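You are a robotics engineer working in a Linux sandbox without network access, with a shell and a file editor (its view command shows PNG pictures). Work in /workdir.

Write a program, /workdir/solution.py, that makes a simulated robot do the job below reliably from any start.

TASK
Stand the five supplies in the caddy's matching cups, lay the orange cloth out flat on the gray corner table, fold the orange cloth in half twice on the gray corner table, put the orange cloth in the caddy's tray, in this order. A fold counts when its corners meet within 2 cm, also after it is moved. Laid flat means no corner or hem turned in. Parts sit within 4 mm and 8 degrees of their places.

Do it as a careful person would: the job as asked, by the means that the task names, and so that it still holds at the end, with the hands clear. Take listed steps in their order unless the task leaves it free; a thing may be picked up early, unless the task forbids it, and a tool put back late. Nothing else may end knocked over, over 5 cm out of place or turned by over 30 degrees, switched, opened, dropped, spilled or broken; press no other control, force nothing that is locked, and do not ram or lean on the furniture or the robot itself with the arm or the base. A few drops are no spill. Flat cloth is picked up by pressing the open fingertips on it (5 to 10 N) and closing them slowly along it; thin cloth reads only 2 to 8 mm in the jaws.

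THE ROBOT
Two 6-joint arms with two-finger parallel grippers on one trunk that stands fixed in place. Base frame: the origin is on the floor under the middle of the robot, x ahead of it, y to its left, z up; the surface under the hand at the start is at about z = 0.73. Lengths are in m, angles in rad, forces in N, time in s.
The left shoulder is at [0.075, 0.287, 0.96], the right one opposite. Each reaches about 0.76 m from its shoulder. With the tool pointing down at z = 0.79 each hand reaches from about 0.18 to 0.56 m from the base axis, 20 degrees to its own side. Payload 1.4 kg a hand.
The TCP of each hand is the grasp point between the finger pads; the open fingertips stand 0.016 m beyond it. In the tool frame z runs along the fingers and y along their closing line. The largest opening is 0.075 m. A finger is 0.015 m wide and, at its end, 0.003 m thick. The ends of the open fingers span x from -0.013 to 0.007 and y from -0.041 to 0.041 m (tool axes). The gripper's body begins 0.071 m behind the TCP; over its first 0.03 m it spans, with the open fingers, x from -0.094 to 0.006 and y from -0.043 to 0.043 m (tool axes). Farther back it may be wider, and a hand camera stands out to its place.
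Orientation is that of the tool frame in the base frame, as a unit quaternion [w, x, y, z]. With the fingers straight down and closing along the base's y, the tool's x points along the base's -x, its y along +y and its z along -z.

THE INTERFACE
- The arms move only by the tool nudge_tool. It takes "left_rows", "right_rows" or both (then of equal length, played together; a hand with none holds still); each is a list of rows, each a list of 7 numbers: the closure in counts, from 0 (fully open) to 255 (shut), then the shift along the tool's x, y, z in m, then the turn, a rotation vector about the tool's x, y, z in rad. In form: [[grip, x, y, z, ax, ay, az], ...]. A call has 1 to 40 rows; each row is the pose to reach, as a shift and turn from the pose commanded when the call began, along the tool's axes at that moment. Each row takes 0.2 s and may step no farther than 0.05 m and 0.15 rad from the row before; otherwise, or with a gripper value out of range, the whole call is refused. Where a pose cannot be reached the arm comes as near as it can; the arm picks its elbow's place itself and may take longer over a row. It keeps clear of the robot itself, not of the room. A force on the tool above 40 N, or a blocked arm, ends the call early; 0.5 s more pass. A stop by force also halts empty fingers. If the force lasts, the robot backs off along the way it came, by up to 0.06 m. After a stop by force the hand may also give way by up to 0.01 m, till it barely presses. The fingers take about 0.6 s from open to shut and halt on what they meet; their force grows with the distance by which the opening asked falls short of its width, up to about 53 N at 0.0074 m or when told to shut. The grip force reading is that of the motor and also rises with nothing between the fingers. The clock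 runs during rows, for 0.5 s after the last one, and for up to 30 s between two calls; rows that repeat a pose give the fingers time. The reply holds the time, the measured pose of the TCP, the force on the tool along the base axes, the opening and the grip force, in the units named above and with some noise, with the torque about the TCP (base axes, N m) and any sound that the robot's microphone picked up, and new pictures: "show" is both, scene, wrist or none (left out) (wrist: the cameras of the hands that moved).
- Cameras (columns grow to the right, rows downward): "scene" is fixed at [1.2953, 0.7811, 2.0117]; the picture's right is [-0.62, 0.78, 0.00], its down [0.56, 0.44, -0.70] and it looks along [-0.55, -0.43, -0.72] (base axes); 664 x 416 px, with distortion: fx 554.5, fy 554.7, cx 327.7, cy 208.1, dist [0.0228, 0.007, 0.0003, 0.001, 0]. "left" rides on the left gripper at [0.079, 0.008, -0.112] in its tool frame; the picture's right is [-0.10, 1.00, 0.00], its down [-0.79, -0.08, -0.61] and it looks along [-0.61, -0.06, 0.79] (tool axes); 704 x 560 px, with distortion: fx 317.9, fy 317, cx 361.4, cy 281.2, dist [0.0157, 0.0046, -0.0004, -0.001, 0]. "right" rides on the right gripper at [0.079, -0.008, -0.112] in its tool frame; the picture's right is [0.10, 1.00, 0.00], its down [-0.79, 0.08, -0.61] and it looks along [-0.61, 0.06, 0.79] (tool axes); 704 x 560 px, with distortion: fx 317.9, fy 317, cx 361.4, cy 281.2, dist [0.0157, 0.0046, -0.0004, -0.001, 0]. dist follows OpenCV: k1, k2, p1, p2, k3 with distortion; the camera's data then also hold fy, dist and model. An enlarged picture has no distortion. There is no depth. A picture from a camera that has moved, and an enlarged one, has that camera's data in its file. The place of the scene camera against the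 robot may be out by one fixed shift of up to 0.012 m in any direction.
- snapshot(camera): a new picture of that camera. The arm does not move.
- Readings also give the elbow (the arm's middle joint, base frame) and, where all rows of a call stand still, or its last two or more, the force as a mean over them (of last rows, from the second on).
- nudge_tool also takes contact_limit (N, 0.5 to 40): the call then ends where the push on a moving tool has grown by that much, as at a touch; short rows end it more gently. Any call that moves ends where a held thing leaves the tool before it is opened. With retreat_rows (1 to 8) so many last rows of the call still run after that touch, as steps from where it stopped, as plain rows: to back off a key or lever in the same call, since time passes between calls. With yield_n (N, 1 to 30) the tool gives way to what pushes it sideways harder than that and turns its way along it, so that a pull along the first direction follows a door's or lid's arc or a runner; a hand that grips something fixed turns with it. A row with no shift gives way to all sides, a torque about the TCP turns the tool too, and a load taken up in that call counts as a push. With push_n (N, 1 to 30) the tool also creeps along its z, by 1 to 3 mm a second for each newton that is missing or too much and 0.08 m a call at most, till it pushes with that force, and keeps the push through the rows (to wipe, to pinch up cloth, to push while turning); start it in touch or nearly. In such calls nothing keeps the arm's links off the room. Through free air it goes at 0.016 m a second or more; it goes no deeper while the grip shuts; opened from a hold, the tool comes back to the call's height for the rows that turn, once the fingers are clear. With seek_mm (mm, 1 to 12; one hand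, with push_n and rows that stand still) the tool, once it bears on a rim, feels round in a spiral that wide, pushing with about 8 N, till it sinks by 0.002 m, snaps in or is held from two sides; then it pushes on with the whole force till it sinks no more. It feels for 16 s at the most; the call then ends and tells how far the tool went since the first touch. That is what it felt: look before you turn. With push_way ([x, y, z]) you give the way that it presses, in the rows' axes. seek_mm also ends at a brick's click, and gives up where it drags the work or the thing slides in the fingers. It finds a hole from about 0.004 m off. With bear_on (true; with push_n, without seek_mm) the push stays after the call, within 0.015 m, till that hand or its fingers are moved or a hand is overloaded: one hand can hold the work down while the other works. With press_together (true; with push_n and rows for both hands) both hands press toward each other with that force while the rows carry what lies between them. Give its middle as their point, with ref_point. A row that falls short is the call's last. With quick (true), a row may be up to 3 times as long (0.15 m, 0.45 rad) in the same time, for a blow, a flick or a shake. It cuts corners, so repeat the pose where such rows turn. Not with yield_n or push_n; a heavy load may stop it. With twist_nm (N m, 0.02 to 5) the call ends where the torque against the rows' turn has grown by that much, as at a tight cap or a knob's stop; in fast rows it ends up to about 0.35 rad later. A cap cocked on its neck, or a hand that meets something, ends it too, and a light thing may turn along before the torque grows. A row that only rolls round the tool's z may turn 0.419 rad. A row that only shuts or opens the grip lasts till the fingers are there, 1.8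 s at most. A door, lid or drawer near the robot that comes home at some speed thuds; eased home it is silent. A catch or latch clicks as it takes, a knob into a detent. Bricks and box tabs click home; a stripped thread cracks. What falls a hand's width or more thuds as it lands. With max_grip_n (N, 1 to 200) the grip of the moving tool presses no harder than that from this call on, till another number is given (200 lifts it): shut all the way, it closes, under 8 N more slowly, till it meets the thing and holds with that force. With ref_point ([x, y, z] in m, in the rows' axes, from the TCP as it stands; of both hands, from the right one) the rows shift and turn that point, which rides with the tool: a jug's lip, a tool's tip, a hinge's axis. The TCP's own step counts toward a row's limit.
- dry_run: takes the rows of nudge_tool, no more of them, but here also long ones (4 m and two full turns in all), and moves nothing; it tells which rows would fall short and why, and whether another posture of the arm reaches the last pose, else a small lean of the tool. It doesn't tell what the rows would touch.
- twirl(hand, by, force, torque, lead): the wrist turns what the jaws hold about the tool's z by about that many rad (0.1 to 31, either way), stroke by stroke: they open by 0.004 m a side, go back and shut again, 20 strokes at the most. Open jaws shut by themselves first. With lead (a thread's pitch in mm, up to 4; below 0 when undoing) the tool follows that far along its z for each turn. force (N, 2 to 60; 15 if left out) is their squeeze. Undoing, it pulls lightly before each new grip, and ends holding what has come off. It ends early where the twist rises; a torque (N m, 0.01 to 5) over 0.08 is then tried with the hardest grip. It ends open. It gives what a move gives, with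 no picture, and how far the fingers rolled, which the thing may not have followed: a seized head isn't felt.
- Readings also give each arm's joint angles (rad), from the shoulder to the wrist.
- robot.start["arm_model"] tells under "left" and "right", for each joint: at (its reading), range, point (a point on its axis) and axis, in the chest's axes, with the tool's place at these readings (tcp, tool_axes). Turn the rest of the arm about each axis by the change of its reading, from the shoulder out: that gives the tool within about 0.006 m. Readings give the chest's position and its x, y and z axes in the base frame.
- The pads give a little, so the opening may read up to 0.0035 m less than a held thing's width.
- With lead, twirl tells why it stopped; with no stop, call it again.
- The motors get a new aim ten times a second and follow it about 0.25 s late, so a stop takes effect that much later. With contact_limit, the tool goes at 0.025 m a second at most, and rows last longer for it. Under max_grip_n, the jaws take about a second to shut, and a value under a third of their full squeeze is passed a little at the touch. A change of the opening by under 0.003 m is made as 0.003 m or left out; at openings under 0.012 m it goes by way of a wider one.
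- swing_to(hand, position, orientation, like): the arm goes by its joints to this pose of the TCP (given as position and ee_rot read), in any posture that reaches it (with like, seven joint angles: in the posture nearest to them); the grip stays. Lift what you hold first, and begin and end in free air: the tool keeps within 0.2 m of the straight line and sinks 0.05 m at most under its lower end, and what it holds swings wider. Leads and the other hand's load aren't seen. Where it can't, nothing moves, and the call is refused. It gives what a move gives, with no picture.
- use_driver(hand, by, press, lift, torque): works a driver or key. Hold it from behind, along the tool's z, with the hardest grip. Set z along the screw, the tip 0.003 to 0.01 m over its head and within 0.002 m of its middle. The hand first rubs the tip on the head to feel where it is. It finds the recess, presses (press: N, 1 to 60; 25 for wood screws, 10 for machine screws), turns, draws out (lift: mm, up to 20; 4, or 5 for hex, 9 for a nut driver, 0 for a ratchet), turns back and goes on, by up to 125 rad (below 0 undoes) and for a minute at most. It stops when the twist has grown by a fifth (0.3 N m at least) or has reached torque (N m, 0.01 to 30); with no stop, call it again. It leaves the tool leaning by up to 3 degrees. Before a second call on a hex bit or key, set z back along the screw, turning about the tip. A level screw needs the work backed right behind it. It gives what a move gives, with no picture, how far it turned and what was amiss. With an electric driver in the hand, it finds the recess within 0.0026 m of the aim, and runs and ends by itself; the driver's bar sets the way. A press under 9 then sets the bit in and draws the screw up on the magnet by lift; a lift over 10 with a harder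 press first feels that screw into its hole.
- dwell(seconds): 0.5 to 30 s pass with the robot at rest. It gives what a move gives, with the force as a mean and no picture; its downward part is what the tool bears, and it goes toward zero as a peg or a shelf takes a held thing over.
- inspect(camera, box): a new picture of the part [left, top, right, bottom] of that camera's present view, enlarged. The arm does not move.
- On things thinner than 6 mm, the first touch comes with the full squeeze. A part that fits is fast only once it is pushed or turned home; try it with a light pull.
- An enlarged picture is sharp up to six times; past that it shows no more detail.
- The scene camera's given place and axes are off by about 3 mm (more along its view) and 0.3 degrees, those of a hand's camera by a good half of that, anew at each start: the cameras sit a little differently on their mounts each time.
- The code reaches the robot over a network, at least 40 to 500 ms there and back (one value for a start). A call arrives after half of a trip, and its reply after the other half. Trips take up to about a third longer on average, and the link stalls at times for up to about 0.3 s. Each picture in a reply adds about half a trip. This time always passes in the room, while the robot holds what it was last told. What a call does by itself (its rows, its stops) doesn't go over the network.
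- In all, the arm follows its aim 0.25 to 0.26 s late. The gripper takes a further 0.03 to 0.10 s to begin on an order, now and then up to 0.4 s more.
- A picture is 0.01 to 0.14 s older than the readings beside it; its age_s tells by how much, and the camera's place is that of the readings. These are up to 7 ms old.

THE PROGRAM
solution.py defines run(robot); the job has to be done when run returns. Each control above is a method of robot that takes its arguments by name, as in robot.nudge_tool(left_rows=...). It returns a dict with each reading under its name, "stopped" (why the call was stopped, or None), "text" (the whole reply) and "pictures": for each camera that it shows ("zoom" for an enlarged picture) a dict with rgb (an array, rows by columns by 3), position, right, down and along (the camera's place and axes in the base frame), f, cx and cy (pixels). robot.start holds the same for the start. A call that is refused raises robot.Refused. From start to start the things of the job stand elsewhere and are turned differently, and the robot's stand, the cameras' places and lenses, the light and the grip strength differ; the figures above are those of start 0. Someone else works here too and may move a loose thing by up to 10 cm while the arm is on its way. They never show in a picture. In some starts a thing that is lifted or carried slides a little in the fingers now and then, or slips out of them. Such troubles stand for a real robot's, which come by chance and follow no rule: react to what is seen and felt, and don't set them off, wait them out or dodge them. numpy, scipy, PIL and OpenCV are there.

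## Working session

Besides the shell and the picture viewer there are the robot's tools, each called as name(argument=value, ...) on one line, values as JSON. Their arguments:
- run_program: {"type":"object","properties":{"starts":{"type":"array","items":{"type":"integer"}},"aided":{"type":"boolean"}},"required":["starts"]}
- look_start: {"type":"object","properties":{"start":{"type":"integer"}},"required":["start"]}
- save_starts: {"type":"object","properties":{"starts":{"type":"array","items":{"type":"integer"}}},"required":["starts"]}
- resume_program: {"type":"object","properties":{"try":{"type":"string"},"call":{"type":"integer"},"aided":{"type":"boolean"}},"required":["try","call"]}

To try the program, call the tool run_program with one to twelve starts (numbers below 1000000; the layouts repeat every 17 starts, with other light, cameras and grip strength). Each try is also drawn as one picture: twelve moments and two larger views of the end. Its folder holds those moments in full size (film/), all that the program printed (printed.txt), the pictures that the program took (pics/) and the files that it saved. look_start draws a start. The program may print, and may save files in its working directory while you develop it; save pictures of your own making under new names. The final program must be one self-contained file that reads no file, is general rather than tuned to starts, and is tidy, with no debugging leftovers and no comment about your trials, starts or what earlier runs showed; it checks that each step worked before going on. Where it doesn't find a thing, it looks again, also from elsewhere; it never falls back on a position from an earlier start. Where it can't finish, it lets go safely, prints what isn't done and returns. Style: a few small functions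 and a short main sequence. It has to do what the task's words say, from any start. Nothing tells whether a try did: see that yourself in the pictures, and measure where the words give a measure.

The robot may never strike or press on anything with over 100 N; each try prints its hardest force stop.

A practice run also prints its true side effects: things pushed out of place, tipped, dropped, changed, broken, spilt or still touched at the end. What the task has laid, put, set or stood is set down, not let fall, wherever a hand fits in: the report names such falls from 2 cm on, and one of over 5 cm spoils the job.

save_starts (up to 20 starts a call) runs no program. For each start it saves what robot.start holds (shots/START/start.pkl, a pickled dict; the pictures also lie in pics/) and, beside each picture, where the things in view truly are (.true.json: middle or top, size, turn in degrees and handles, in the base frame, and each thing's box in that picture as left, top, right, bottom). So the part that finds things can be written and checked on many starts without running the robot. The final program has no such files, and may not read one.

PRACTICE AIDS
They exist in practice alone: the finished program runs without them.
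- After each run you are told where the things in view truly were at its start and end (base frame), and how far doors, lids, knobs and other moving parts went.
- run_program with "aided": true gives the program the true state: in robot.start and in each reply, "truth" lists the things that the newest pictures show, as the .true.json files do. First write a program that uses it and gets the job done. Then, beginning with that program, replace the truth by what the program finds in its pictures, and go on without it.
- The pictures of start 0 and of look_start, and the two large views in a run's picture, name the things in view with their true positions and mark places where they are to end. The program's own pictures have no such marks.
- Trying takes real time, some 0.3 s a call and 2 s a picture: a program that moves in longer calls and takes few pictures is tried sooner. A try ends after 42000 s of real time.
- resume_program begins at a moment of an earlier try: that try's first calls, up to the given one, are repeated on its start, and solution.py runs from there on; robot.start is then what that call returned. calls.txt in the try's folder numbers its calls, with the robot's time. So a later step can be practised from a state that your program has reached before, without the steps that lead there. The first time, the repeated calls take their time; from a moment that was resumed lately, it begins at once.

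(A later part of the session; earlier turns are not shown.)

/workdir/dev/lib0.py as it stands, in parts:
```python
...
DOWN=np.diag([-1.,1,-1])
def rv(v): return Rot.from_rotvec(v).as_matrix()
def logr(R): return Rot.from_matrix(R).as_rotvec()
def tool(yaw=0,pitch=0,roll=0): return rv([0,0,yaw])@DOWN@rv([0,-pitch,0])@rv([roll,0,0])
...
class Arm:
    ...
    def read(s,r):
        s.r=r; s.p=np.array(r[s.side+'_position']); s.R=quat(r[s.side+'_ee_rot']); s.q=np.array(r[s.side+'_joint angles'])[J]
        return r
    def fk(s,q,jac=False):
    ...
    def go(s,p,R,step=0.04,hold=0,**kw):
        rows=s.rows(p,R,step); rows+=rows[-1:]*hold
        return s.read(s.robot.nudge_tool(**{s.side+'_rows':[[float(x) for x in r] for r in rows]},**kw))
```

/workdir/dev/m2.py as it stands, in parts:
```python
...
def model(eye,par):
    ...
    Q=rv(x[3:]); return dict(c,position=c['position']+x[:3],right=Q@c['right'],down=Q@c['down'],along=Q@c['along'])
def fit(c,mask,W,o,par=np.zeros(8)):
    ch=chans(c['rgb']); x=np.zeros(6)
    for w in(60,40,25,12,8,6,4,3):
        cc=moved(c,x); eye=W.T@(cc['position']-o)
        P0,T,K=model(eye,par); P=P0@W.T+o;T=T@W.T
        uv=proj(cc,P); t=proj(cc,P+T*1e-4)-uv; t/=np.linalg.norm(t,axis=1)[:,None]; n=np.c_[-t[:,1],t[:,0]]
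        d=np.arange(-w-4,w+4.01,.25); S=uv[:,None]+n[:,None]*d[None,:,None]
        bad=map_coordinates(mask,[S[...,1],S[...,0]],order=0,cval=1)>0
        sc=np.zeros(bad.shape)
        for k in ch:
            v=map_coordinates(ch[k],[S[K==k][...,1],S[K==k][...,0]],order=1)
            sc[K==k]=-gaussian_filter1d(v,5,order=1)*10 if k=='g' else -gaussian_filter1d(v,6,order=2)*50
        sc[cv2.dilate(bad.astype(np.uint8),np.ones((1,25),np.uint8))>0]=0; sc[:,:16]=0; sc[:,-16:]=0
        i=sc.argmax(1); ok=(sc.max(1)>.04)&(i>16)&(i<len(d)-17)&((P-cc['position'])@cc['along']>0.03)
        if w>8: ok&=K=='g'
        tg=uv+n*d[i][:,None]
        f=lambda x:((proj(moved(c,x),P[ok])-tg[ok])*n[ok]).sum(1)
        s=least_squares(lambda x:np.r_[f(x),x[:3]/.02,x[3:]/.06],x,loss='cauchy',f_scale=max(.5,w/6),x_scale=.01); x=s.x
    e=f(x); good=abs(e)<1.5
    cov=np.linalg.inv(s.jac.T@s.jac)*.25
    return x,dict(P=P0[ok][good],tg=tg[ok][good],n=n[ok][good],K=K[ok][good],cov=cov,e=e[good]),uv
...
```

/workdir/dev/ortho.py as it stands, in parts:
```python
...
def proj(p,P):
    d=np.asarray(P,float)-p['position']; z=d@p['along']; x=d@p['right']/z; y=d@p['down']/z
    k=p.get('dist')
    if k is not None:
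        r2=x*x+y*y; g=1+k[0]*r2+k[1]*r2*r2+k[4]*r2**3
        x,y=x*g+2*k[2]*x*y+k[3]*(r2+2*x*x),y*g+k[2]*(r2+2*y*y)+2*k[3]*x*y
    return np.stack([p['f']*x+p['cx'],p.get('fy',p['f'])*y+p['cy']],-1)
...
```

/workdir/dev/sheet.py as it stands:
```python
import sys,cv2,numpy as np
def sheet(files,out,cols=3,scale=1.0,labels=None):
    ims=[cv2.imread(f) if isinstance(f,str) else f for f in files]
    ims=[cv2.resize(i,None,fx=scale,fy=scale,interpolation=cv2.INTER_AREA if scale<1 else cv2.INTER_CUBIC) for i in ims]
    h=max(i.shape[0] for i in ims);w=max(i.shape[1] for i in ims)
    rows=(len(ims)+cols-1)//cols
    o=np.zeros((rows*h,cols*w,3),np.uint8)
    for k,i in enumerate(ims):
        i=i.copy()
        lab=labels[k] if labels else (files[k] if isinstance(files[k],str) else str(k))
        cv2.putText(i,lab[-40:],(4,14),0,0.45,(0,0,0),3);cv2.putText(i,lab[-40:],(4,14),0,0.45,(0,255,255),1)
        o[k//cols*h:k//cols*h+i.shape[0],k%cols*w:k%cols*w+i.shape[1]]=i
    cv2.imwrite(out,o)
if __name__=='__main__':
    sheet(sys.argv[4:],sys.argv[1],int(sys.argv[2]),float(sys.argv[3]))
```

View /workdir/dev/s1.png

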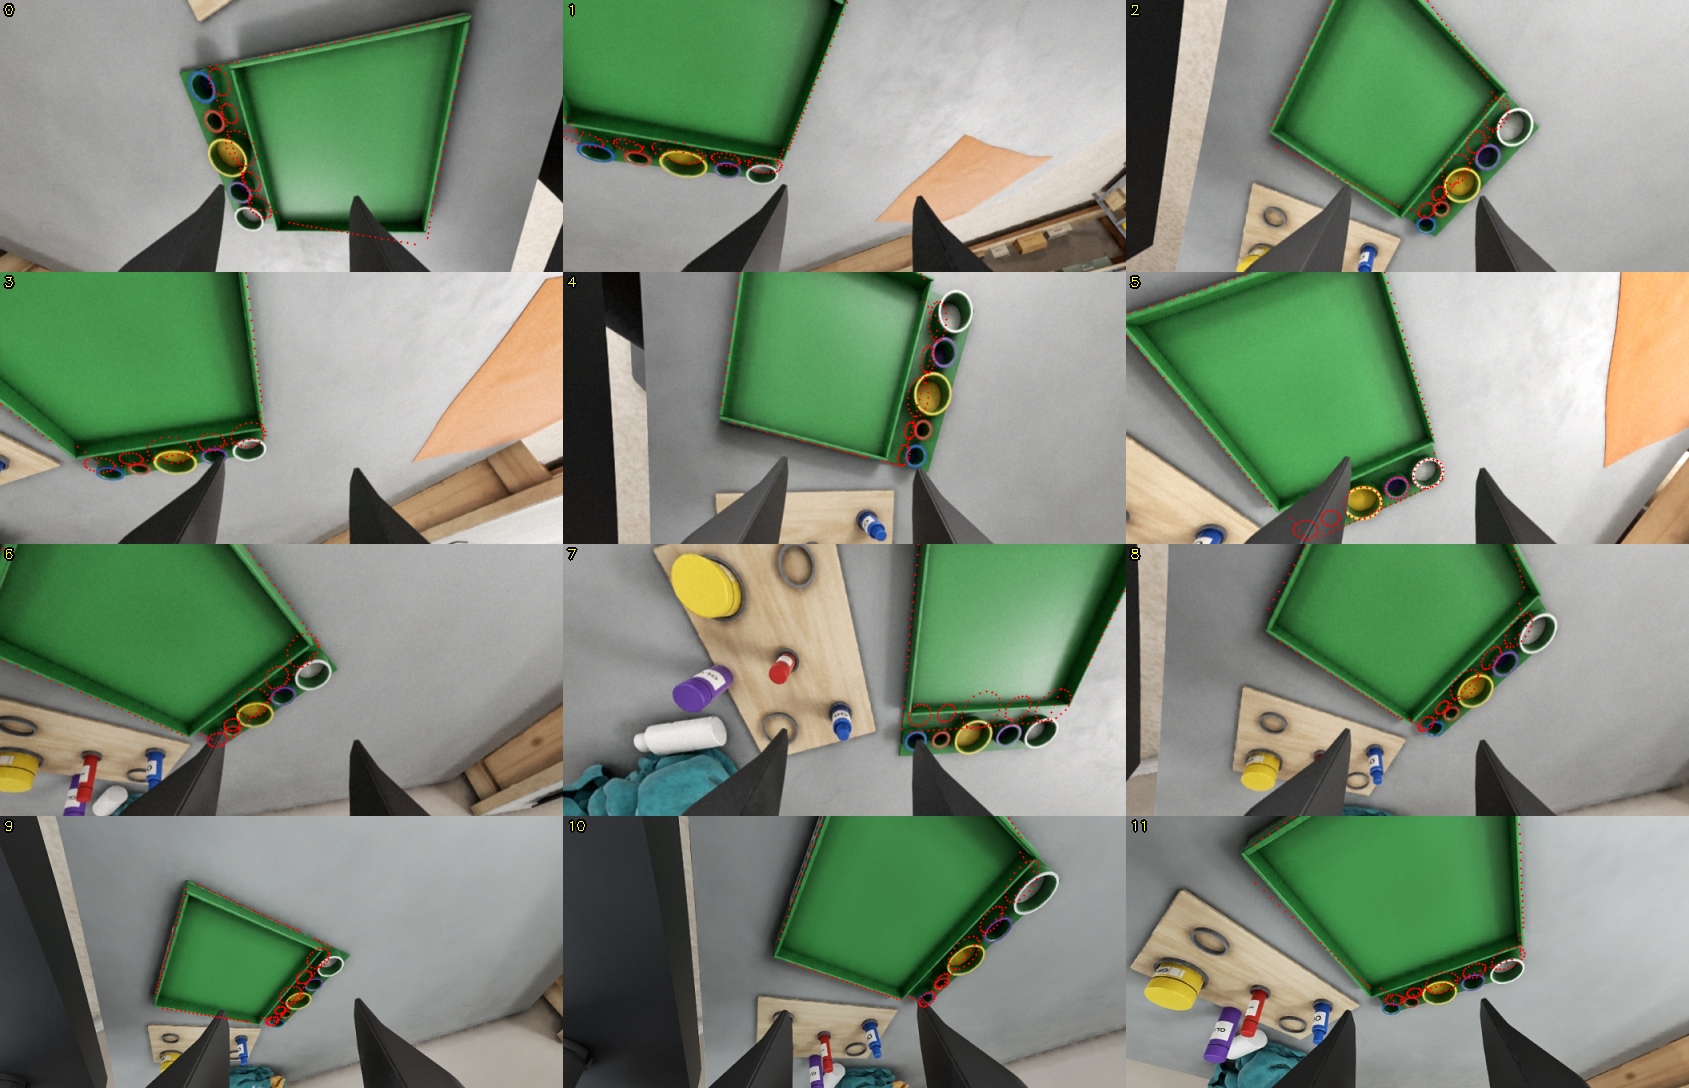

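```bash
cd /workdir/dev; python3 - <<'E'
s=open('m2.py').read()
s=s.replace("    for w in(60,40,25,12,8,6,4,3):","    x=coarse(c,mask,W,o)\n    for w in(8,6,4,3,3):")
s=s.replace("def fit(c","""def soft(rgb):
    h,s,v=cv2.split(cv2.cvtColor(cv2.GaussianBlur(rgb,(0,0),.7).astype(np.float32)/255,cv2.COLOR_RGB2HSV))
    f=lambda h0,w:np.exp(-(((h-h0+180)%360-180)/w)**4)*np.clip((s-.15)/.2,0,1)
    return dict(g=f(125,35),b=f(215,20),r=f(5,18),y=f(55,15),p=f(260,25),w=np.clip((v-.5)/.2,0,1)*(s<.2))
def coarse(c,mask,W,o):
    m=soft(c['rgb']); P,T,K=model(W.T@(c['position']-o),np.zeros(8)); g=K=='g'
    N=np.cross(T[g],[0,0,1]); Q=np.r_[P[~g],P[g]-N*.006,P[g]+N*.006]@W.T+o
    KK=np.r_[K[~g],K[g],K[g]]; wt=np.r_[np.where(K[~g]=='w',.3,1),np.ones(g.sum())*.5,-np.ones(g.sum())*.5]
    rng=np.random.default_rng(0); mu=np.zeros(6); C=np.diag([.005]*3+[.05]*3)**2
    for b in(6,5,4,3,2,2,1.5,1.5):
        mm={k:cv2.GaussianBlur(v*(1-mask),(0,0),b) for k,v in m.items()}
        X=rng.multivariate_normal(mu,C,1500); R=rv(X[:,3:])
        D=np.einsum('nji,npj->npi',R,Q[None]-c['position']-X[:,None,:3]); uv=proj(c,D+c['position'])
        sc=np.zeros(len(X))
        for k in mm: sc+=map_coordinates(mm[k],[uv[:,KK==k,1],uv[:,KK==k,0]],order=0)@wt[KK==k]
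        top=X[np.argsort(-sc)[:40]]; mu=top.mean(0); C=np.cov(top.T)*1.5+np.diag([.001]*3+[.002]*3)**2
    return mu
def fit(c""")
open('m2.py','w').write(s)
E
python3 m2.py
```

```text
r 170 0.59 tcp [ 0.  -3.6  5. ] rot [ 0.95 -1.91  1.23] sd 0.9 [ 0.5   0.17  1.92  0.89  1.68 -0.66]
r 148 0.49 tcp [-2.2  0.3  7.3] rot [-0.56 -1.81  0.94] sd 1.8 [ 0.2   0.03  1.94  0.85  1.68 -0.1 ]
r 125 0.29 tcp [-6.9  1.3  5.5] rot [-1.04 -3.38  1.14] sd 1.6 [0.12 0.38 1.74 0.83 1.31 1.43]
r 136 0.47 tcp [-9.9  3.3  3. ] rot [-0.55 -3.36  0.24] sd 2.0 [ 0.71 -0.06  2.08  0.64  1.5   0.52]
r 160 0.53 tcp [-3.   4.9  5.8] rot [-0.   -2.08  0.81] sd 2.6 [ 0.67  0.17  1.48  1.31  1.75 -0.01]
r 176 0.52 tcp [  5.2 -11.7   4.7] rot [ 0.09 -1.    1.69] sd 1.6 [-0.15 -0.55  2.31  1.03  1.27 -1.29]
r 179 0.59 tcp [-6.9  0.1  2. ] rot [-0.94 -3.7   1.24] sd 1.7 [0.22 0.41 1.43 1.36 1.39 1.36]
r 170 0.59 tcp [-3.2  2.6  3.1] rot [-1.32 -2.47  0.87] sd 1.9 [0.22 0.49 1.21 1.38 1.43 1.41]
r 126 0.52 tcp [-3.9  3.5  0.6] rot [-1.04 -2.57  0.74] sd 1.6 [0.53 0.78 0.95 1.27 1.52 1.1 ]
r 131 0.49 tcp [-7.8  2.8  2.9] rot [-0.4  -3.18  0.71] sd 1.4 [0.73 0.2  1.97 0.55 1.74 0.96]
r 178 0.54 tcp [-0.3 -6.3  4.4] rot [ 0.52 -1.91  0.78] sd 1.5 [ 0.22 -0.2   1.78  1.11  1.44 -0.91]
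r 174 0.46 tcp [-2.1 -0.2  7. ] rot [-0.12 -1.91  0.84] sd 1.3 [ 0.39 -0.03  1.73  1.29  1.86  0.18]
r 155 0.48 tcp [-5.5 -2.7 -0.6] rot [-1.04 -2.36  1.31] sd 2.0 [-0.31  0.17  2.    1.02  1.05  1.21]
r 167 0.53 tcp [-1.5 -1.6  2. ] rot [-0.81 -2.4   0.81] sd 1.3 [0.09 0.05 1.78 1.37 1.4  0.57]
r 107 0.49 tcp [-5.7  5.5 -0. ] rot [-0.4  -3.3   0.51] sd 1.5 [ 0.85  0.36  1.76  0.92  1.59 -0.07]
r 125 0.45 tcp [-5.5  1.9  1.9] rot [-0.78 -2.95  1.41] sd 2.1 [0.3  0.48 1.49 1.11 1.23 0.87]
r 174 0.52 tcp [-13.8   4.6   0.6] rot [-0.17 -4.12  1.22] sd 1.1 [0.7  0.14 1.71 1.31 1.88 1.06]
r 138 0.49 tcp [-6.2 -2.2 -0.5] rot [-0.74 -2.73  1.11] sd 1.3 [-0.13  0.08  2.12  0.91  0.98  1.42]
r 118 0.52 tcp [-14.9   1.9   8.3] rot [ 0.71 -3.69  2.14] sd 1.0 [0.72 0.35 1.67 0.92 1.96 1.58]
r 141 0.46 tcp [-4.3  0.3  0.6] rot [-0.74 -3.32  1.54] sd 1.2 [ 0.39 -0.13  2.27  0.95  1.58  1.88]
r 147 0.46 tcp [-5.7 -2.3 -3.8] rot [-0.96 -3.77  1.56] sd 1.7 [ 0.01 -0.04  2.12  1.18  1.31  1.48]
r 150 0.45 tcp [ 0.7 -3.1  2.8] rot [-0.85 -1.9   1.41] sd 1.6 [-0.18  0.47  1.46  1.34  1.47  0.08]
r 101 0.43 tcp [-6.5  4.8 -0.5] rot [-1.2  -4.15  0.39] sd 1.3 [ 0.58  0.57  1.4   1.1   1.37 -0.02]
r 128 0.62 tcp [2.1 2.8 1.8] rot [ 0.12 -2.1   0.92] sd 1.5 [0.65 0.58 1.4  1.28 1.48 0.02]
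r 152 0.49 tcp [-4.4  3.2  2.7] rot [-0.86 -2.75  1.24] sd 1.6 [ 0.37 -0.02  1.95  1.03  1.68  1.44]
r 139 0.55 tcp [-12.1   2.4   0.9] rot [-1.69 -3.8   0.54] sd 1.5 [ 0.13 -0.46  2.42  0.93  1.37  1.31]
l 174 0.44 tcp [-2.5 -1.3  2.3] rot [-0.34 -2.26  1.91] sd 0.8 [ 0.74  0.41  1.5   0.88  1.33 -0.09]
l 185 0.39 tcp [-8.9 -2.4  9. ] rot [-0.4  -2.25  1.97] sd 1.1 [ 0.82  0.06  1.79  0.88  1.6  -0.27]
l 146 0.61 tcp [-2.8  1.2 -1.5] rot [-0.12 -2.33  1.22] sd 2.3 [0.56 0.71 1.07 1.35 1.22 1.67]
l 133 0.43 tcp [-3.2 -0.7  3. ] rot [-0.22 -2.11  1.78] sd 1.0 [ 0.77  0.37  1.79  0.63  1.26 -0.56]
l 139 0.42 tcp [-14.2  -9.    0.3] rot [-0.6  -3.38  2.03] sd 1.1 [1.16 0.73 1.01 1.1  1.7  0.03]
l 104 0.43 tcp [-4.   0.7  4.8] rot [-0.21 -2.23  1.69] sd 1.8 [ 0.51  0.49  1.29  1.02  1.48 -0.57]
l 142 0.38 tcp [-2.9 -0.2  2.3] rot [-0.48 -2.46  1.72] sd 1.3 [ 0.58  0.39  1.11  1.41  1.54 -0.03]
l 157 0.44 tcp [-5.5 -6.6  1.2] rot [-0.85 -2.65  1.71] sd 0.9 [1.05 0.79 0.93 1.14 1.78 0.56]
l 176 0.46 tcp [-3.3 -1.5  1.2] rot [-0.68 -1.94  1.41] sd 1.3 [ 0.81  0.26  1.41  1.16  1.2  -0.63]
l 194 0.42 tcp [1.2 2.1 0.5] rot [-0.3  -1.83  0.85] sd 1.7 [ 0.55  0.    1.61  1.4   1.13 -1.05]
l 178 0.50 tcp [-17.7  -9.7   3. ] rot [-0.29 -3.91  2.25] sd 1.3 [1.02 0.51 1.05 1.35 1.74 0.48]
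l 91 0.46 tcp [-4.8 -0.7 -4. ] rot [ 0.12 -3.21  0.96] sd 1.1 [0.69 0.55 1.56 1.1  1.2  1.76]
l 153 0.46 tcp [-5.5 -1.1  4.4] rot [-0.65 -1.94  1.59] sd 1.2 [ 0.66  0.5   1.27  0.85  1.47 -0.67]
l 183 0.49 tcp [-4.8  3.  -1.4] rot [ 0.15 -1.92  1.43] sd 1.9 [0.46 0.34 1.49 0.99 0.94 1.85]
l 146 0.39 tcp [-8.8  1.2  8.1] rot [ 0.93 -2.82  1.94] sd 1.1 [0.48 0.18 1.71 1.11 1.39 0.27]
l 158 0.41 tcp [-12.7  -2.2   9.6] rot [ 0.89 -3.16  2.13] sd 1.6 [0.55 0.09 1.61 1.23 1.48 0.45]
```

```bash
cd /workdir/dev; cat > m3.py <<'E'
from lib0 import *
from ortho import proj
from scipy.optimize import least_squares
np.set_printoptions(suppress=True,linewidth=200,precision=2)
D=pickle.load(open('fit3.pkl','rb')); st=pickle.load(open('../shots/0/start.pkl','rb'))
arms={s:Arm(None,s,st) for s in('left','right')}
CX=dict(b=.0925,r=.0575,y=.0118,p=-.0383,w=-.0855); CI={k:i for i,k in enumerate(CX)}
def pts(ob,m):
    P=ob['P'].copy();K=ob['K']
    for k,i in CI.items():
        s=K==k; d=P[s,:2]-[CX[k],.103]; P[s,:2]+=d/np.linalg.norm(d,axis=1)[:,None]*m[7]+[m[i],m[5]]; P[s,2]+=m[6]
    g=K=='g'
    P[g&(P[:,2]>.02),2]+=m[8]; P[g&(P[:,2]<.001),2]+=m[9]
    return P
def moved(c,x):
    Q=rv(x[3:]); return dict(c,position=c['position']+x[:3],right=Q@c['right'],down=Q@c['down'],along=Q@c['along'])
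def res(c,ob,m,W,o):
    e=((proj(c,pts(ob,m)@W.T+o)+m[10:12]*100-ob['tg'])*ob['n']).sum(1)
    return e+(ob['K']=='g')*m[12]*100
W0=rv([0,0,np.radians(-97)]);o0=np.array([.383,-.144,.73])
from scipy.sparse import lil_matrix
n=len(D)
def f(x): return np.concatenate([res(moved(c,x[13+6*i:19+6*i]),ob,x[:13],W0,o0) for i,(r,c,_,ob) in enumerate(D)])
S=lil_matrix((sum(len(d[3]['e']) for d in D),13+6*n));S[:,:13]=1;a=0
for i,d in enumerate(D): b=a+len(d[3]['e']);S[a:b,13+6*i:19+6*i]=1;a=b
x=np.r_[np.zeros(13),np.concatenate([d[2] for d in D])]
from scipy.optimize._numdiff import approx_derivative
def gn(f,x,S=None,it=8):
    for _ in range(it):
        e=f(x); Jm=approx_derivative(f,x,'2-point',abs_step=1e-6,sparsity=S); Jm=Jm.toarray() if S is not None else Jm
        w=1/(1+(e/.4)**2); x=x-np.linalg.solve(Jm.T@(Jm*w[:,None])+1e-3*np.eye(len(x)),Jm.T@(w*e))
    return x,f(x)
x,e=gn(f,x,S); m=x[:13]; print('free',np.median(abs(e))*1.48,'model mm',m[:10]*1e3,'px',m[10:]*100)
X=x[13:].reshape(-1,6); pickle.dump((m,X),open('free3.pkl','wb'))
for (r,c,_,ob),xx in zip(D,X):
    s=r['side'];A=arms[s];A.read(r); p,R,Jm,ax,pt=A.fk(A.q,True)
    dp=xx[:3]+(rv(xx[3:])-np.eye(3))@(p-c['position'])
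    print(s[0],dp*1e3,np.degrees(xx[3:]),'dq',np.degrees(np.linalg.solve(Jm,np.r_[dp,xx[3:]])),'q',A.q)
E
python3 m3.py
```

```text
free 0.23222300094511106 model mm [-1.07 -0.65 -0.02  0.59  1.15 -1.25  0.13 -0.63 -1.31  2.59] px [-0.93 -1.52  0.  ]
r [ 0.83 -2.23  3.18] [ 0.36 -1.85  1.27] dq [-0.09 -2.05  1.82 -1.72  0.35 -1.45] q [ 0.5   0.17  1.92  0.89  1.68 -0.67]
r [-0.35  1.44  5.42] [-0.95 -1.38  0.86] dq [ 0.93 -1.3   0.37 -0.27  1.16 -0.32] q [ 0.2   0.03  1.94  0.85  1.68 -0.1 ]
r [-4.33  2.38  1.61] [-1.16 -2.19  0.93] dq [ 0.94 -2.31  2.69 -2.34  1.38 -0.28] q [0.12 0.38 1.74 0.83 1.31 1.43]
r [-2.96  1.58  2.48] [-0.48 -2.1   0.34] dq [ 1.57 -1.42  0.92 -0.79  2.11  0.27] q [ 0.71 -0.06  2.08  0.64  1.5   0.52]
r [-2.62  7.01  2.66] [-0.69 -2.06  0.67] dq [ 2.22 -0.55  0.24 -0.65  2.07  1.21] q [ 0.67  0.17  1.49  1.31  1.75 -0.01]
r [ 3.55 -6.19  2.12] [-0.68 -1.49  1.14] dq [-1.86 -0.17 -0.07 -0.41 -0.58 -3.13] q [-0.15 -0.55  2.31  1.03  1.27 -1.29]
r [-4.29  0.54 -1.38] [-0.92 -2.74  1.04] dq [ 0.89 -2.96  3.85 -3.36  1.5  -0.06] q [0.22 0.41 1.43 1.36 1.39 1.36]
r [-5.    1.78 -0.07] [-1.05 -2.51  0.89] dq [ 1.03 -3.2   4.43 -3.45  1.59  0.05] q [0.23 0.49 1.21 1.38 1.43 1.41]
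r [-4.96  1.93 -1.28] [-0.79 -2.55  0.61] dq [ 1.2  -3.45  6.02 -4.39  2.02  0.31] q [0.53 0.78 0.95 1.27 1.52 1.1 ]
r [-4.18  2.64  0.29] [-0.53 -2.57  0.33] dq [ 1.78 -1.44  2.13 -2.17  2.52  0.44] q [0.73 0.2  1.97 0.55 1.74 0.96]
r [ 1.45 -0.31  3.64] [-0.58 -1.72  0.62] dq [ 0.35 -0.98  0.48 -0.97  0.72 -0.66] q [ 0.21 -0.2   1.77  1.11  1.44 -0.91]
r [-0.14  0.86  6.21] [-0.61 -1.41  0.73] dq [ 0.89 -0.91 -0.4   0.23  1.11 -0.01] q [ 0.39 -0.03  1.73  1.29  1.86  0.18]
r [-5.64  0.56 -2.05] [-1.5  -2.21  1.44] dq [ 0.19 -2.21  2.48 -2.14  0.83 -1.38] q [-0.31  0.17  2.    1.02  1.05  1.21]
r [-0.33 -1.14  0.7 ] [-1.   -1.82  0.82] dq [ 0.55 -1.45  0.79 -1.03  1.16 -0.19] q [0.09 0.05 1.77 1.37 1.4  0.57]
r [-2.33  1.34  2.35] [ 0.06 -2.08  0.91] dq [ 1.21 -1.55  1.51 -1.37  1.55  0.15] q [ 0.85  0.36  1.76  0.93  1.59 -0.07]
r [-4.22  2.16 -1.35] [-0.93 -2.36  1.26] dq [ 1.13 -2.09  2.74 -2.55  1.57 -0.25] q [0.3  0.48 1.49 1.11 1.23 0.87]
r [-11.27   3.93  -1.12] [-0.2  -3.5   1.02] dq [ 3.33 -3.51  4.16 -2.44  2.37  2.47] q [0.7  0.14 1.71 1.31 1.88 1.06]
r [-5.08  0.75 -1.59] [-1.17 -2.2   1.21] dq [ 0.38 -2.    2.08 -1.84  0.84 -1.03] q [-0.13  0.08  2.12  0.91  0.98  1.42]
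r [-7.17  1.8   2.32] [ 0.13 -2.64  1.16] dq [ 1.56 -2.85  3.92 -3.11  1.68  0.08] q [0.72 0.35 1.67 0.92 1.96 1.58]
r [-2.95  1.93  0.16] [-0.66 -2.65  1.19] dq [ 1.79 -2.4   1.98 -1.78  1.64  0.52] q [ 0.39 -0.13  2.27  0.95  1.58  1.88]
r [-4.03 -0.33 -3.76] [-1.06 -3.    1.44] dq [ 0.73 -2.86  2.86 -2.82  1.17 -0.59] q [ 0.01 -0.04  2.12  1.18  1.31  1.48]
r [-0.01 -1.2   0.82] [-1.17 -1.8   1.39] dq [ 0.41 -1.76  1.76 -1.9   0.96 -0.87] q [-0.18  0.47  1.46  1.34  1.47  0.08]
r [-1.59  0.99 -0.72] [-0.6  -2.57  0.81] dq [ 1.05 -1.92  2.73 -2.66  1.92  0.12] q [ 0.58  0.57  1.4   1.1   1.37 -0.02]
r [ 1.14  2.91 -1.54] [-0.28 -2.34  0.88] dq [ 1.01 -0.99  1.31 -2.06  1.61  0.33] q [0.65 0.58 1.4  1.28 1.48 0.02]
r [-3.66  2.41  0.53] [-0.54 -2.31  1.15] dq [ 1.45 -2.22  2.21 -1.94  1.38  0.06] q [ 0.37 -0.02  1.95  1.03  1.68  1.44]
r [-10.46   3.14  -0.84] [-1.68 -3.33  0.53] dq [ 3.34 -5.71  3.16 -0.97  2.74  2.24] q [ 0.13 -0.46  2.42  0.93  1.37  1.31]
l [-3.42 -4.68  0.41] [ 0.17 -2.21  1.8 ] dq [ 1.56 -1.72  2.44 -2.87  2.69  2.66] q [ 0.73  0.41  1.5   0.88  1.33 -0.09]
l [-9.59 -6.94  6.14] [ 0.13 -2.25  2.04] dq [ 3.21 -1.5   0.62 -0.46  3.69  4.12] q [ 0.82  0.06  1.79  0.88  1.6  -0.27]
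l [-3.83 -3.43 -2.04] [ 0.67 -2.65  1.09] dq [ 1.28 -3.39  5.48 -4.83  2.02  2.47] q [0.56 0.71 1.07 1.35 1.22 1.67]
l [-4.03 -4.28  2.11] [ 0.57 -2.07  1.74] dq [ 1.82 -1.42  1.56 -2.09  2.96  2.85] q [ 0.77  0.37  1.79  0.63  1.26 -0.56]
l [-12.6   -9.46  -1.15] [-0.19 -2.92  1.75] dq [ 2.84 -0.33  1.13 -1.69  3.81  3.67] q [1.16 0.73 1.01 1.1  1.7  0.03]
l [-4.81 -4.58  2.85] [ 0.45 -2.09  1.63] dq [ 1.53 -2.16  2.94 -2.61  2.4   2.5 ] q [ 0.51  0.49  1.29  1.02  1.48 -0.57]
l [-3.52 -4.85 -0.52] [-0.06 -2.34  1.62] dq [ 1.46 -2.51  3.78 -3.35  1.92  2.7 ] q [ 0.58  0.39  1.11  1.41  1.54 -0.03]
l [-3.59 -6.85 -0.74] [-0.81 -2.11  1.48] dq [ 1.32 -0.84  1.87 -2.29  2.13  2.36] q [1.05 0.79 0.93 1.14 1.78 0.56]
l [-5.57 -6.34 -0.33] [ 0.18 -2.17  1.43] dq [ 2.18 -1.72  2.33 -3.13  2.7   3.14] q [ 0.81  0.26  1.41  1.16  1.2  -0.63]
l [-3.27 -4.2  -0.24] [ 0.58 -2.23  1.08] dq [ 2.09 -2.13  2.04 -2.92  2.02  3.26] q [ 0.55  0.    1.61  1.41  1.13 -1.05]
l [-14.37  -9.84   0.23] [-0.32 -3.32  1.9 ] dq [ 3.54 -1.88  2.99 -2.31  3.83  4.76] q [1.02 0.51 1.05 1.35 1.74 0.48]
l [-3.84 -3.47 -4.32] [ 0.56 -2.91  0.9 ] dq [ 1.55 -2.29  3.59 -4.21  2.11  2.8 ] q [0.69 0.55 1.56 1.1  1.2  1.76]
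l [-7.14 -5.64  3.35] [ 0.19 -2.04  1.7 ] dq [ 1.9  -2.06  2.96 -2.65  2.99  2.44] q [ 0.66  0.5   1.27  0.85  1.47 -0.67]
l [-5.65 -2.32 -1.33] [ 0.65 -2.19  1.39] dq [ 1.26 -3.19  4.39 -4.33  2.32  2.48] q [0.46 0.34 1.49 0.99 0.94 1.85]
l [-9.88 -3.69  4.79] [ 1.17 -2.93  1.95] dq [ 2.45 -4.03  3.28 -2.04  3.    4.08] q [0.48 0.18 1.71 1.11 1.39 0.27]
l [-13.06  -6.27   4.61] [ 0.94 -3.26  2.11] dq [ 3.57 -4.14  3.28 -1.91  3.64  5.05] q [0.55 0.09 1.61 1.23 1.48 0.45]
```

```bash
cd /workdir/dev; cat > m4.py <<'E'
exec(open('m3.py').read().split("from scipy.sparse")[0])
from scipy.optimize._numdiff import approx_derivative
m,X=pickle.load(open('free3.pkl','rb')); 
def gn(f,x,it=8):
    for _ in range(it):
        e=f(x); Jm=approx_derivative(f,x,'2-point',abs_step=1e-6)
        w=1/(1+(e/.5)**2); w[-len(x):]=1;H=Jm.T@(Jm*w[:,None]); x=x-np.linalg.solve(H,Jm.T@(w*e))
    return x,f(x)[:-len(x)],np.sqrt(np.diag(np.linalg.inv(H)))*.3
for side in('right','left'):
  A=arms[side]; E=[]; qprev=None
  for r,c,_,ob in D:
    if r['side']!=side: continue
    A.read(r); p,R,Jm,ax,pt=A.fk(A.q,True)
    mass=[(0.5*(pt[1]+pt[2]),1.4,2),(.5*(pt[2]+pt[3]),1.0,3),(pt[4],.45,4),(pt[5],.4,5),(p+R@[-.03,0,-.09],.7,6)]
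    tau=np.array([sum(ax[j]@np.cross(cc-pt[j],[0,0,-9.81*mm]) for cc,mm,k in mass if k>j) for j in range(6)])
    dq=np.sign(A.q-qprev) if qprev is not None else np.zeros(6); qprev=A.q
    F=np.r_[r[side+'_wrist_force'],r[side+'_ft_torque']]
    E.append((c,ob,A.q.copy(),p,R,tau,dq,Jm,ax,pt))
  terms=dict(off=(6,.05),mount=(6,.003),sag=(6,.05),lash=(6,.02),base=(6,.01),tool=(6,.03),gain=(6,.03),sin=(12,.01),link=(18,.002),tilt=(18,.005))
  def run(use):
    sl={};a=0
    for k in use: sl[k]=slice(a,a+terms[k][0]);a+=terms[k][0]
    sg=np.concatenate([[terms[k][1]]*terms[k][0] for k in use])
    def f(x):
        g=lambda k:x[sl[k]] if k in sl else np.zeros(terms[k][0]); out=[]
        for c,ob,q,p,R,tau,dq,Jm,ax,pt in E:
            d=g('off')+g('sag')*tau+g('lash')*dq+g('gain')*(q-[0,0,1.6,1.1,1.57,0])+g('sin')[:6]*np.sin(2*q)+g('sin')[6:]*np.cos(2*q)
            p1,R1=A.fk(q+d); 
            p1=p1+R1@g('tool')[:3]; R1=R1@rv(g('tool')[3:]); B=rv(g('base')[3:]); p1=B@(p1-A.pt[0])+A.pt[0]+g('base')[:3]; R1=B@R1
            Q=R1@R.T; pos=p1+Q@(c['position']-p)+R1@g('mount')[:3]; Q=R1@rv(g('mount')[3:])@R.T
            out.append(res(dict(c,position=pos,right=Q@c['right'],down=Q@c['down'],along=Q@c['along']),ob,m,W0,o0))
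        return np.r_[np.concatenate(out),x/sg*.3]
    x=np.zeros(a); x,e,sd=gn(f,x,10)
    print(side,use,'%.3f %.3f'%(np.median(abs(e))*1.48,e.std()))
    for k in use[1:] if len(use)<3 else use: print('    ',k,x[sl[k]]*1e3)
  for use in(['off','mount'],['off','mount','base'],['off','mount','base','sag'],['off','mount','base','sag','lash'],['off','mount','base','sag','lash','gain']): run(use)
E
python3 m4.py
```

```text
right ['off', 'mount'] 1.081 1.330
     mount [  4.49  -2.28  -3.34  -2.18 -10.85  -0.71]
right ['off', 'mount', 'base'] 0.901 1.148
     off [  9.63  11.47   3.58 -27.91  16.07  -7.59]
     mount [ 2.85 -1.46 -3.98 -0.55 -5.31 -0.4 ]
     base [ -5.52   0.04  -4.39  -0.06 -22.18   0.39]
right ['off', 'mount', 'base', 'sag'] 0.712 1.091
     off [ 10.49  -2.08  12.18 -37.68  14.76  -8.19]
     mount [ 2.58 -1.41  7.09  0.42 -2.05 -0.41]
     base [ -4.77  -1.05   6.53   5.79 -22.28   0.42]
     sag [ 0.    0.91  0.53 15.14 45.34 39.78]
right ['off', 'mount', 'base', 'sag', 'lash'] 0.465 1.013
     off [  9.01   8.83  -2.68 -31.04  15.41  -8.22]
     mount [-0.33 -1.07  5.84  1.45  5.14 -0.04]
     base [ -7.35  -0.41   4.5    2.77 -25.38   0.36]
     sag [ 0.    0.74  0.62 13.46 36.86  0.23]
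     lash [-2.89 -0.1  -0.17 -0.82 -1.04 -1.77]
right ['off', 'mount', 'base', 'sag', 'lash', 'gain'] 0.435 0.988
     off [  8.84  -7.7   -1.2  -19.94  15.45  -7.9 ]
     mount [-0.63 -0.56  7.43  2.33  4.43 -0.38]
     base [ -7.71  -0.77   2.78   3.94 -28.92   0.35]
     sag [  0.     3.85  -1.36  13.55  17.88 -17.58]
     lash [-2.96 -0.02 -0.24 -0.95 -0.92 -2.17]
     gain [  0.95 -21.85   1.53  -3.06 -16.04   0.08]
left ['off', 'mount'] 0.886 1.375
     mount [ 1.65 -1.81 -3.76 -4.91 -6.48 -0.47]
left ['off', 'mount', 'base'] 0.509 0.969
     off [ -6.57  -4.96   8.62 -36.19  16.49  16.44]
     mount [ 1.94  0.81 -2.17  1.35 -4.99 -0.42]
     base [-12.58  -5.41   1.04  18.64 -10.78   0.27]
left ['off', 'mount', 'base', 'sag'] 0.471 1.001
     off [ -3.05  -6.64  21.46 -41.12  18.73  18.22]
     mount [ 1.12  0.74  3.25  1.58 -2.53 -0.83]
     base [-11.44  -3.88   3.98   9.5  -13.14   0.13]
     sag [ 0.    0.52 -2.08 12.46 18.92 54.11]
left ['off', 'mount', 'base', 'sag', 'lash'] 0.358 1.001
     off [ -2.78   2.49  -9.75 -36.36  16.9   20.2 ]
     mount [ 0.01 -0.56  1.42 -1.37  0.24  0.02]
     base [-11.78  -2.63   2.1    5.38 -17.83   0.1 ]
     sag [ 0.    0.57  2.84  0.26 19.83  5.92]
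     lash [-1.68 -1.31 -0.12 -0.83 -0.5  -0.6 ]
left ['off', 'mount', 'base', 'sag', 'lash', 'gain'] 0.335 0.878
     off [ -9.63 -29.68  10.86 -32.01  17.94  18.89]
     mount [ 0.23  0.7  -2.38  0.77  1.   -0.23]
     base [-12.23  -6.31  -2.32   9.26 -19.16   0.38]
     sag [ 0.    4.25  0.02 -2.93 31.85 32.54]
     lash [-1.72 -0.93 -0.11 -0.59 -0.83  1.01]
     gain [  5.43 -23.31   2.04   0.82  14.58  -2.44]
```

```bash
cd /workdir; cat >> dev/lib0.py <<'E'
def proj(p,P):
    d=np.asarray(P,float)-p['position']; z=d@p['along']
    return np.stack([p['f']*(d@p['right'])/z+p['cx'],p['f']*(d@p['down'])/z+p['cy']],-1)
SCENE={}
def zoom(robot,c,rad,name,cam='scene'):
    if 's' not in SCENE: SCENE['s']=robot.start['pictures']['scene'] if 'scene' in robot.start.get('pictures',{}) else robot.snapshot(camera='scene')['pictures']['scene']
    p=SCENE['s']; u=proj(p,c); w=rad*p['f']/((np.array(c)-p['position'])@p['along'])
    box=[max(0,u[0]-w*1.3),max(0,u[1]-w*.82),min(663,u[0]+w*1.3),min(415,u[1]+w*.82)]
    r=robot.inspect(camera='scene',box=[int(b) for b in box]); z=r['pictures']['zoom']
    SCENE['n']=SCENE.get('n',0)+1
    cv2.imwrite('z%02d_%s.png'%(SCENE['n'],name),z['rgb'][...,::-1]); return r
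def truth(r,name): return next((t for t in r.get('truth',[]) if t['name']==name),None)
def corners(r): return np.array(truth(r,'orange cloth')['own_corners'])
def fl(rows): return [[float(x) for x in r] for r in rows]
def path(a,poses,step=0.03):
    rows=[];p0,R0=a.p,a.R
    pp,RR=p0,R0
    for p,R in poses:
        p=np.array(p,float);w=logr(RR.T@R);n=max(1,int(np.ceil(max(np.linalg.norm(p-pp)/step,np.linalg.norm(w)/.12))))
        for k in range(1,n+1):
            rows.append([a.grip,*(R0.T@(pp+(p-pp)*k/n-p0)),*logr(R0.T@RR@rv(w*k/n))])
        pp,RR=p,R
    return fl(rows)
def do(a,rows,**kw): return a.read(a.robot.nudge_tool(**{a.side+'_rows':fl(rows)},**kw))
def G(w): return float(np.clip(255*(1-w/.075),0,255))
def say(a,tag):
    r=a.r; print(tag,'t',r['t'],a.side[0],a.p,'F',r[a.side+'_wrist_force'],'w',r[a.side+'_width'],r[a.side+'_finger_force'],r['stopped'],{k:v for k,v in r.items() if not k.startswith(('left','right','chest')) and k not in('t','text','truth','pictures','stopped')})
E
cat > dev/exp2.py <<'E'
def run(robot):
    L,Rt=Arm(robot,'left'),Arm(robot,'right')
    log=[]
    L.go([0.35,0.25,0.95],DOWN)
    for k,R in enumerate([tool(0),tool(1.45),tool(0,0.9)]):
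        L.go([0.42,0.2,0.92],R,hold=2); r=zoom(robot,L.p-L.R[:,2]*.08,.16,'grip'); log.append((L.r,r))
    Rt.go([0.40,-0.12,0.98],tool(1.57,0.9),hold=2)
    for R in [tool(0),tool(-1.5)]:
        L.go([0.40,0.2,0.90],R,hold=2); r=robot.snapshot(camera='right'); log.append((L.r,r))
    Rt.go([0.25,-0.4,1.0],DOWN)
    pickle.dump(log,open('log.pkl','wb'))
    C=corners(robot.start); print(C)
    a=(C[0]+C[1])/2; b=(C[2]+C[3])/2; u=(b-a)/np.linalg.norm(b-a); u[2]=0
    yaw=np.arctan2(u[1],u[0]); R=tool(yaw+np.pi/2)
    g=a+u*0.015; L.grip=G(.04)
    L.go([g[0],g[1],.80],R); L.go([g[0],g[1],.765],R,hold=1); say(L,'hover')
    L.go([g[0],g[1],.735],R,step=.004,contact_limit=4); say(L,'touch')
    do(L,[[L.grip,0,0,0,0,0,0]]*4,push_n=7); say(L,'press')
    zoom(robot,g,.1,'press')
    do(L,[[x,0,0,0,0,0,0] for x in np.linspace(L.grip,255,10)]+[[255,0,0,0,0,0,0]]*2,push_n=7,show='wrist'); L.grip=255; say(L,'shut')
    zoom(robot,g,.1,'shut')
    z0=L.p[2]; g=L.p.copy(); mid=(a+b)/2; D=0.27
    def arc(t): return np.r_[(g+u*D*(1-np.cos(t))/2)[:2],z0+.005+.11*np.sin(t)]
    for lo,hi in((0,.8),(.8,1.6),(1.6,2.4),(2.4,3.1)):
        do(L,path(L,[(arc(t),R) for t in np.linspace(lo,hi,6)[1:]],.02),show='wrist' if lo==0 else 'none'); say(L,'arc')
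        print(corners(zoom(robot,mid,.25,'arc')).tolist())
    L.grip=G(.04); do(L,[[L.grip,0,0,0,0,0,0]]*2); L.go(L.p+[0,0,.1],R); L.go([.25,.3,.95],DOWN,show='wrist')
    print(corners(zoom(robot,mid,.25,'end')).tolist())
E
cat dev/lib0.py dev/exp2.py > solution.py
```

```text
(no output)
```

run_program(starts=[7], aided=true)

```text
start 7: the program ran to its end; ended at 55 s after 32 calls; force stops 0; side effects: none; picture: runs/004_start7/film.png
truly, at the start (base frame, m): green caddy middle [0.366, -0.118, 0.742], turned -70.0 degrees; alcohol bottle middle [0.396, -0.557, 0.777], turned -10.0 degrees; glue stick middle [0.458, -0.519, 0.778], turned -8.0 degrees; grease jar middle [0.238, -0.557, 0.752], turned 30.0 degrees; needle tube middle [0.364, -0.444, 0.773], turned -102.0 degrees; oil bottle middle [0.344, -0.509, 0.771], turned -2.0 degrees; orange cloth middle [0.465, 0.316, 0.731], its own corners [[0.301, 0.465, 0.731], [0.315, 0.163, 0.731], [0.619, 0.172, 0.731], [0.604, 0.474, 0.733]], 100% lying open; gray corner table top [0.456, -0.156, 0.73], turned -90.0 degrees; caddy's tray top [0.333, -0.13, 0.734], turned -70.0 degrees; supplies board middle [0.364, -0.444, 0.736], turned -102.0 degrees; teal t-shirt middle [0.529, -0.661, 0.772], its own corners (two of the hem, then the upper outer ends) [[0.434, -0.671, 0.732], [0.55, -0.648, 0.731], [0.434, -0.735, 0.74], [0.452, -0.597, 0.733]], the middle of its top edge [0.613, -0.713, 0.74], 11% lying open
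truly, at the end (base frame, m): green caddy middle [0.366, -0.118, 0.742], turned -70.0 degrees; alcohol bottle middle [0.396, -0.557, 0.777], turned -10.0 degrees; glue stick middle [0.458, -0.519, 0.778], turned -8.0 degrees; grease jar middle [0.238, -0.557, 0.752], turned 30.0 degrees; needle tube middle [0.364, -0.444, 0.773], turned -102.0 degrees; oil bottle middle [0.344, -0.509, 0.771], turned -2.0 degrees; orange cloth middle [0.529, 0.322, 0.735], its own corners [[0.472, 0.336, 0.732], [0.462, 0.317, 0.732], [0.598, 0.168, 0.731], [0.589, 0.47, 0.733]], 46% lying open; gray corner table top [0.456, -0.156, 0.73], turned -90.0 degrees; caddy's tray top [0.333, -0.13, 0.734], turned -70.0 degrees; supplies board middle [0.364, -0.444, 0.736], turned -102.0 degrees; teal t-shirt middle [0.529, -0.661, 0.772], its own corners (two of the hem, then the upper outer ends) [[0.434, -0.671, 0.732], [0.55, -0.648, 0.731], [0.434, -0.735, 0.74], [0.452, -0.597, 0.733]], the middle of its top edge [0.613, -0.713, 0.74], 11% lying open
[[0.301 0.465 0.731]
 [0.315 0.163 0.731]
 [0.619 0.172 0.731]
 [0.604 0.474 0.733]]
hover t 31.7 l [0.3273 0.3143 0.7695] F [0.3, -0.4, 2.5] w 0.04 0.1 None {}
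touch t 33.9 l [0.3231 0.3136 0.7453] F [-0.6, -0.8, 1.2] w 0.04 0.1 stopped in row 8 (left hand): the force on the tool changed by as much as was asked; the commanded pose now lies on the row's line, as far along as the tool got {'stopped in row 8 (left hand)': "the force on the tool changed by as much as was asked; the commanded pose now lies on the row's line, as far along as the tool got"}
press t 35.3 l [0.3241 0.3141 0.7443] F [-2.2, -0.3, 9.4] w 0.0397 0.2 None {}
shut t 39.7 l [0.3339 0.3132 0.7444] F [-1.1, 0.2, 9.9] w 0.0008 50.0 None {}
arc t 41.6 l [0.3639 0.3136 0.8146] F [-3.5, 0.1, -0.7] w 0.0005 49.7 None {}
[[0.295, 0.415, 0.731], [0.302, 0.214, 0.731], [0.598, 0.168, 0.731], [0.589, 0.47, 0.733]]
arc t 44.3 l [0.474  0.319  0.8622] F [-7.1, -0.9, -1.3] w 0.0005 50.6 None {}
[[0.415, 0.333, 0.731], [0.396, 0.31, 0.731], [0.598, 0.168, 0.731], [0.589, 0.47, 0.733]]
arc t 46.8 l [0.57   0.3217 0.8255] F [-8.7, -1.7, -1.2] w 0.0005 50.4 None {}
[[0.472, 0.332, 0.732], [0.462, 0.317, 0.733], [0.598, 0.168, 0.731], [0.589, 0.47, 0.733]]
arc t 48.0 l [0.5863 0.3215 0.803 ] F [-5.1, -0.1, -0.5] w 0.0005 50.5 None {}
[[0.471, 0.335, 0.732], [0.462, 0.317, 0.733], [0.598, 0.168, 0.731], [0.589, 0.47, 0.733]]
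[[0.472, 0.336, 0.732], [0.462, 0.317, 0.732], [0.598, 0.168, 0.731], [0.589, 0.47, 0.733]]
```

```bash
cd /workdir; D=$(ls -d runs/004*); ls $D $D/pics | grep png | tr '\n' ' '; python3 dev/sheet.py dev/s1.png 4 0.72 $D/z*.png $(ls $D/pics/*left.png | tail -3) 
```

```text
film.png z01_grip.png z02_grip.png z03_grip.png z04_press.png z05_shut.png z06_arc.png z07_arc.png z08_arc.png z09_arc.png z10_end.png 000_left.png 000_right.png 000_scene.png 003_zoom.png 006_zoom.png 008_zoom.png 012_right.png 015_right.png 022_zoom.png 023_left.png 025_zoom.png 026_left.png 027_zoom.png 029_zoom.png 032_zoom.png 034_zoom.png 037_left.png 039_zoom.png 
```

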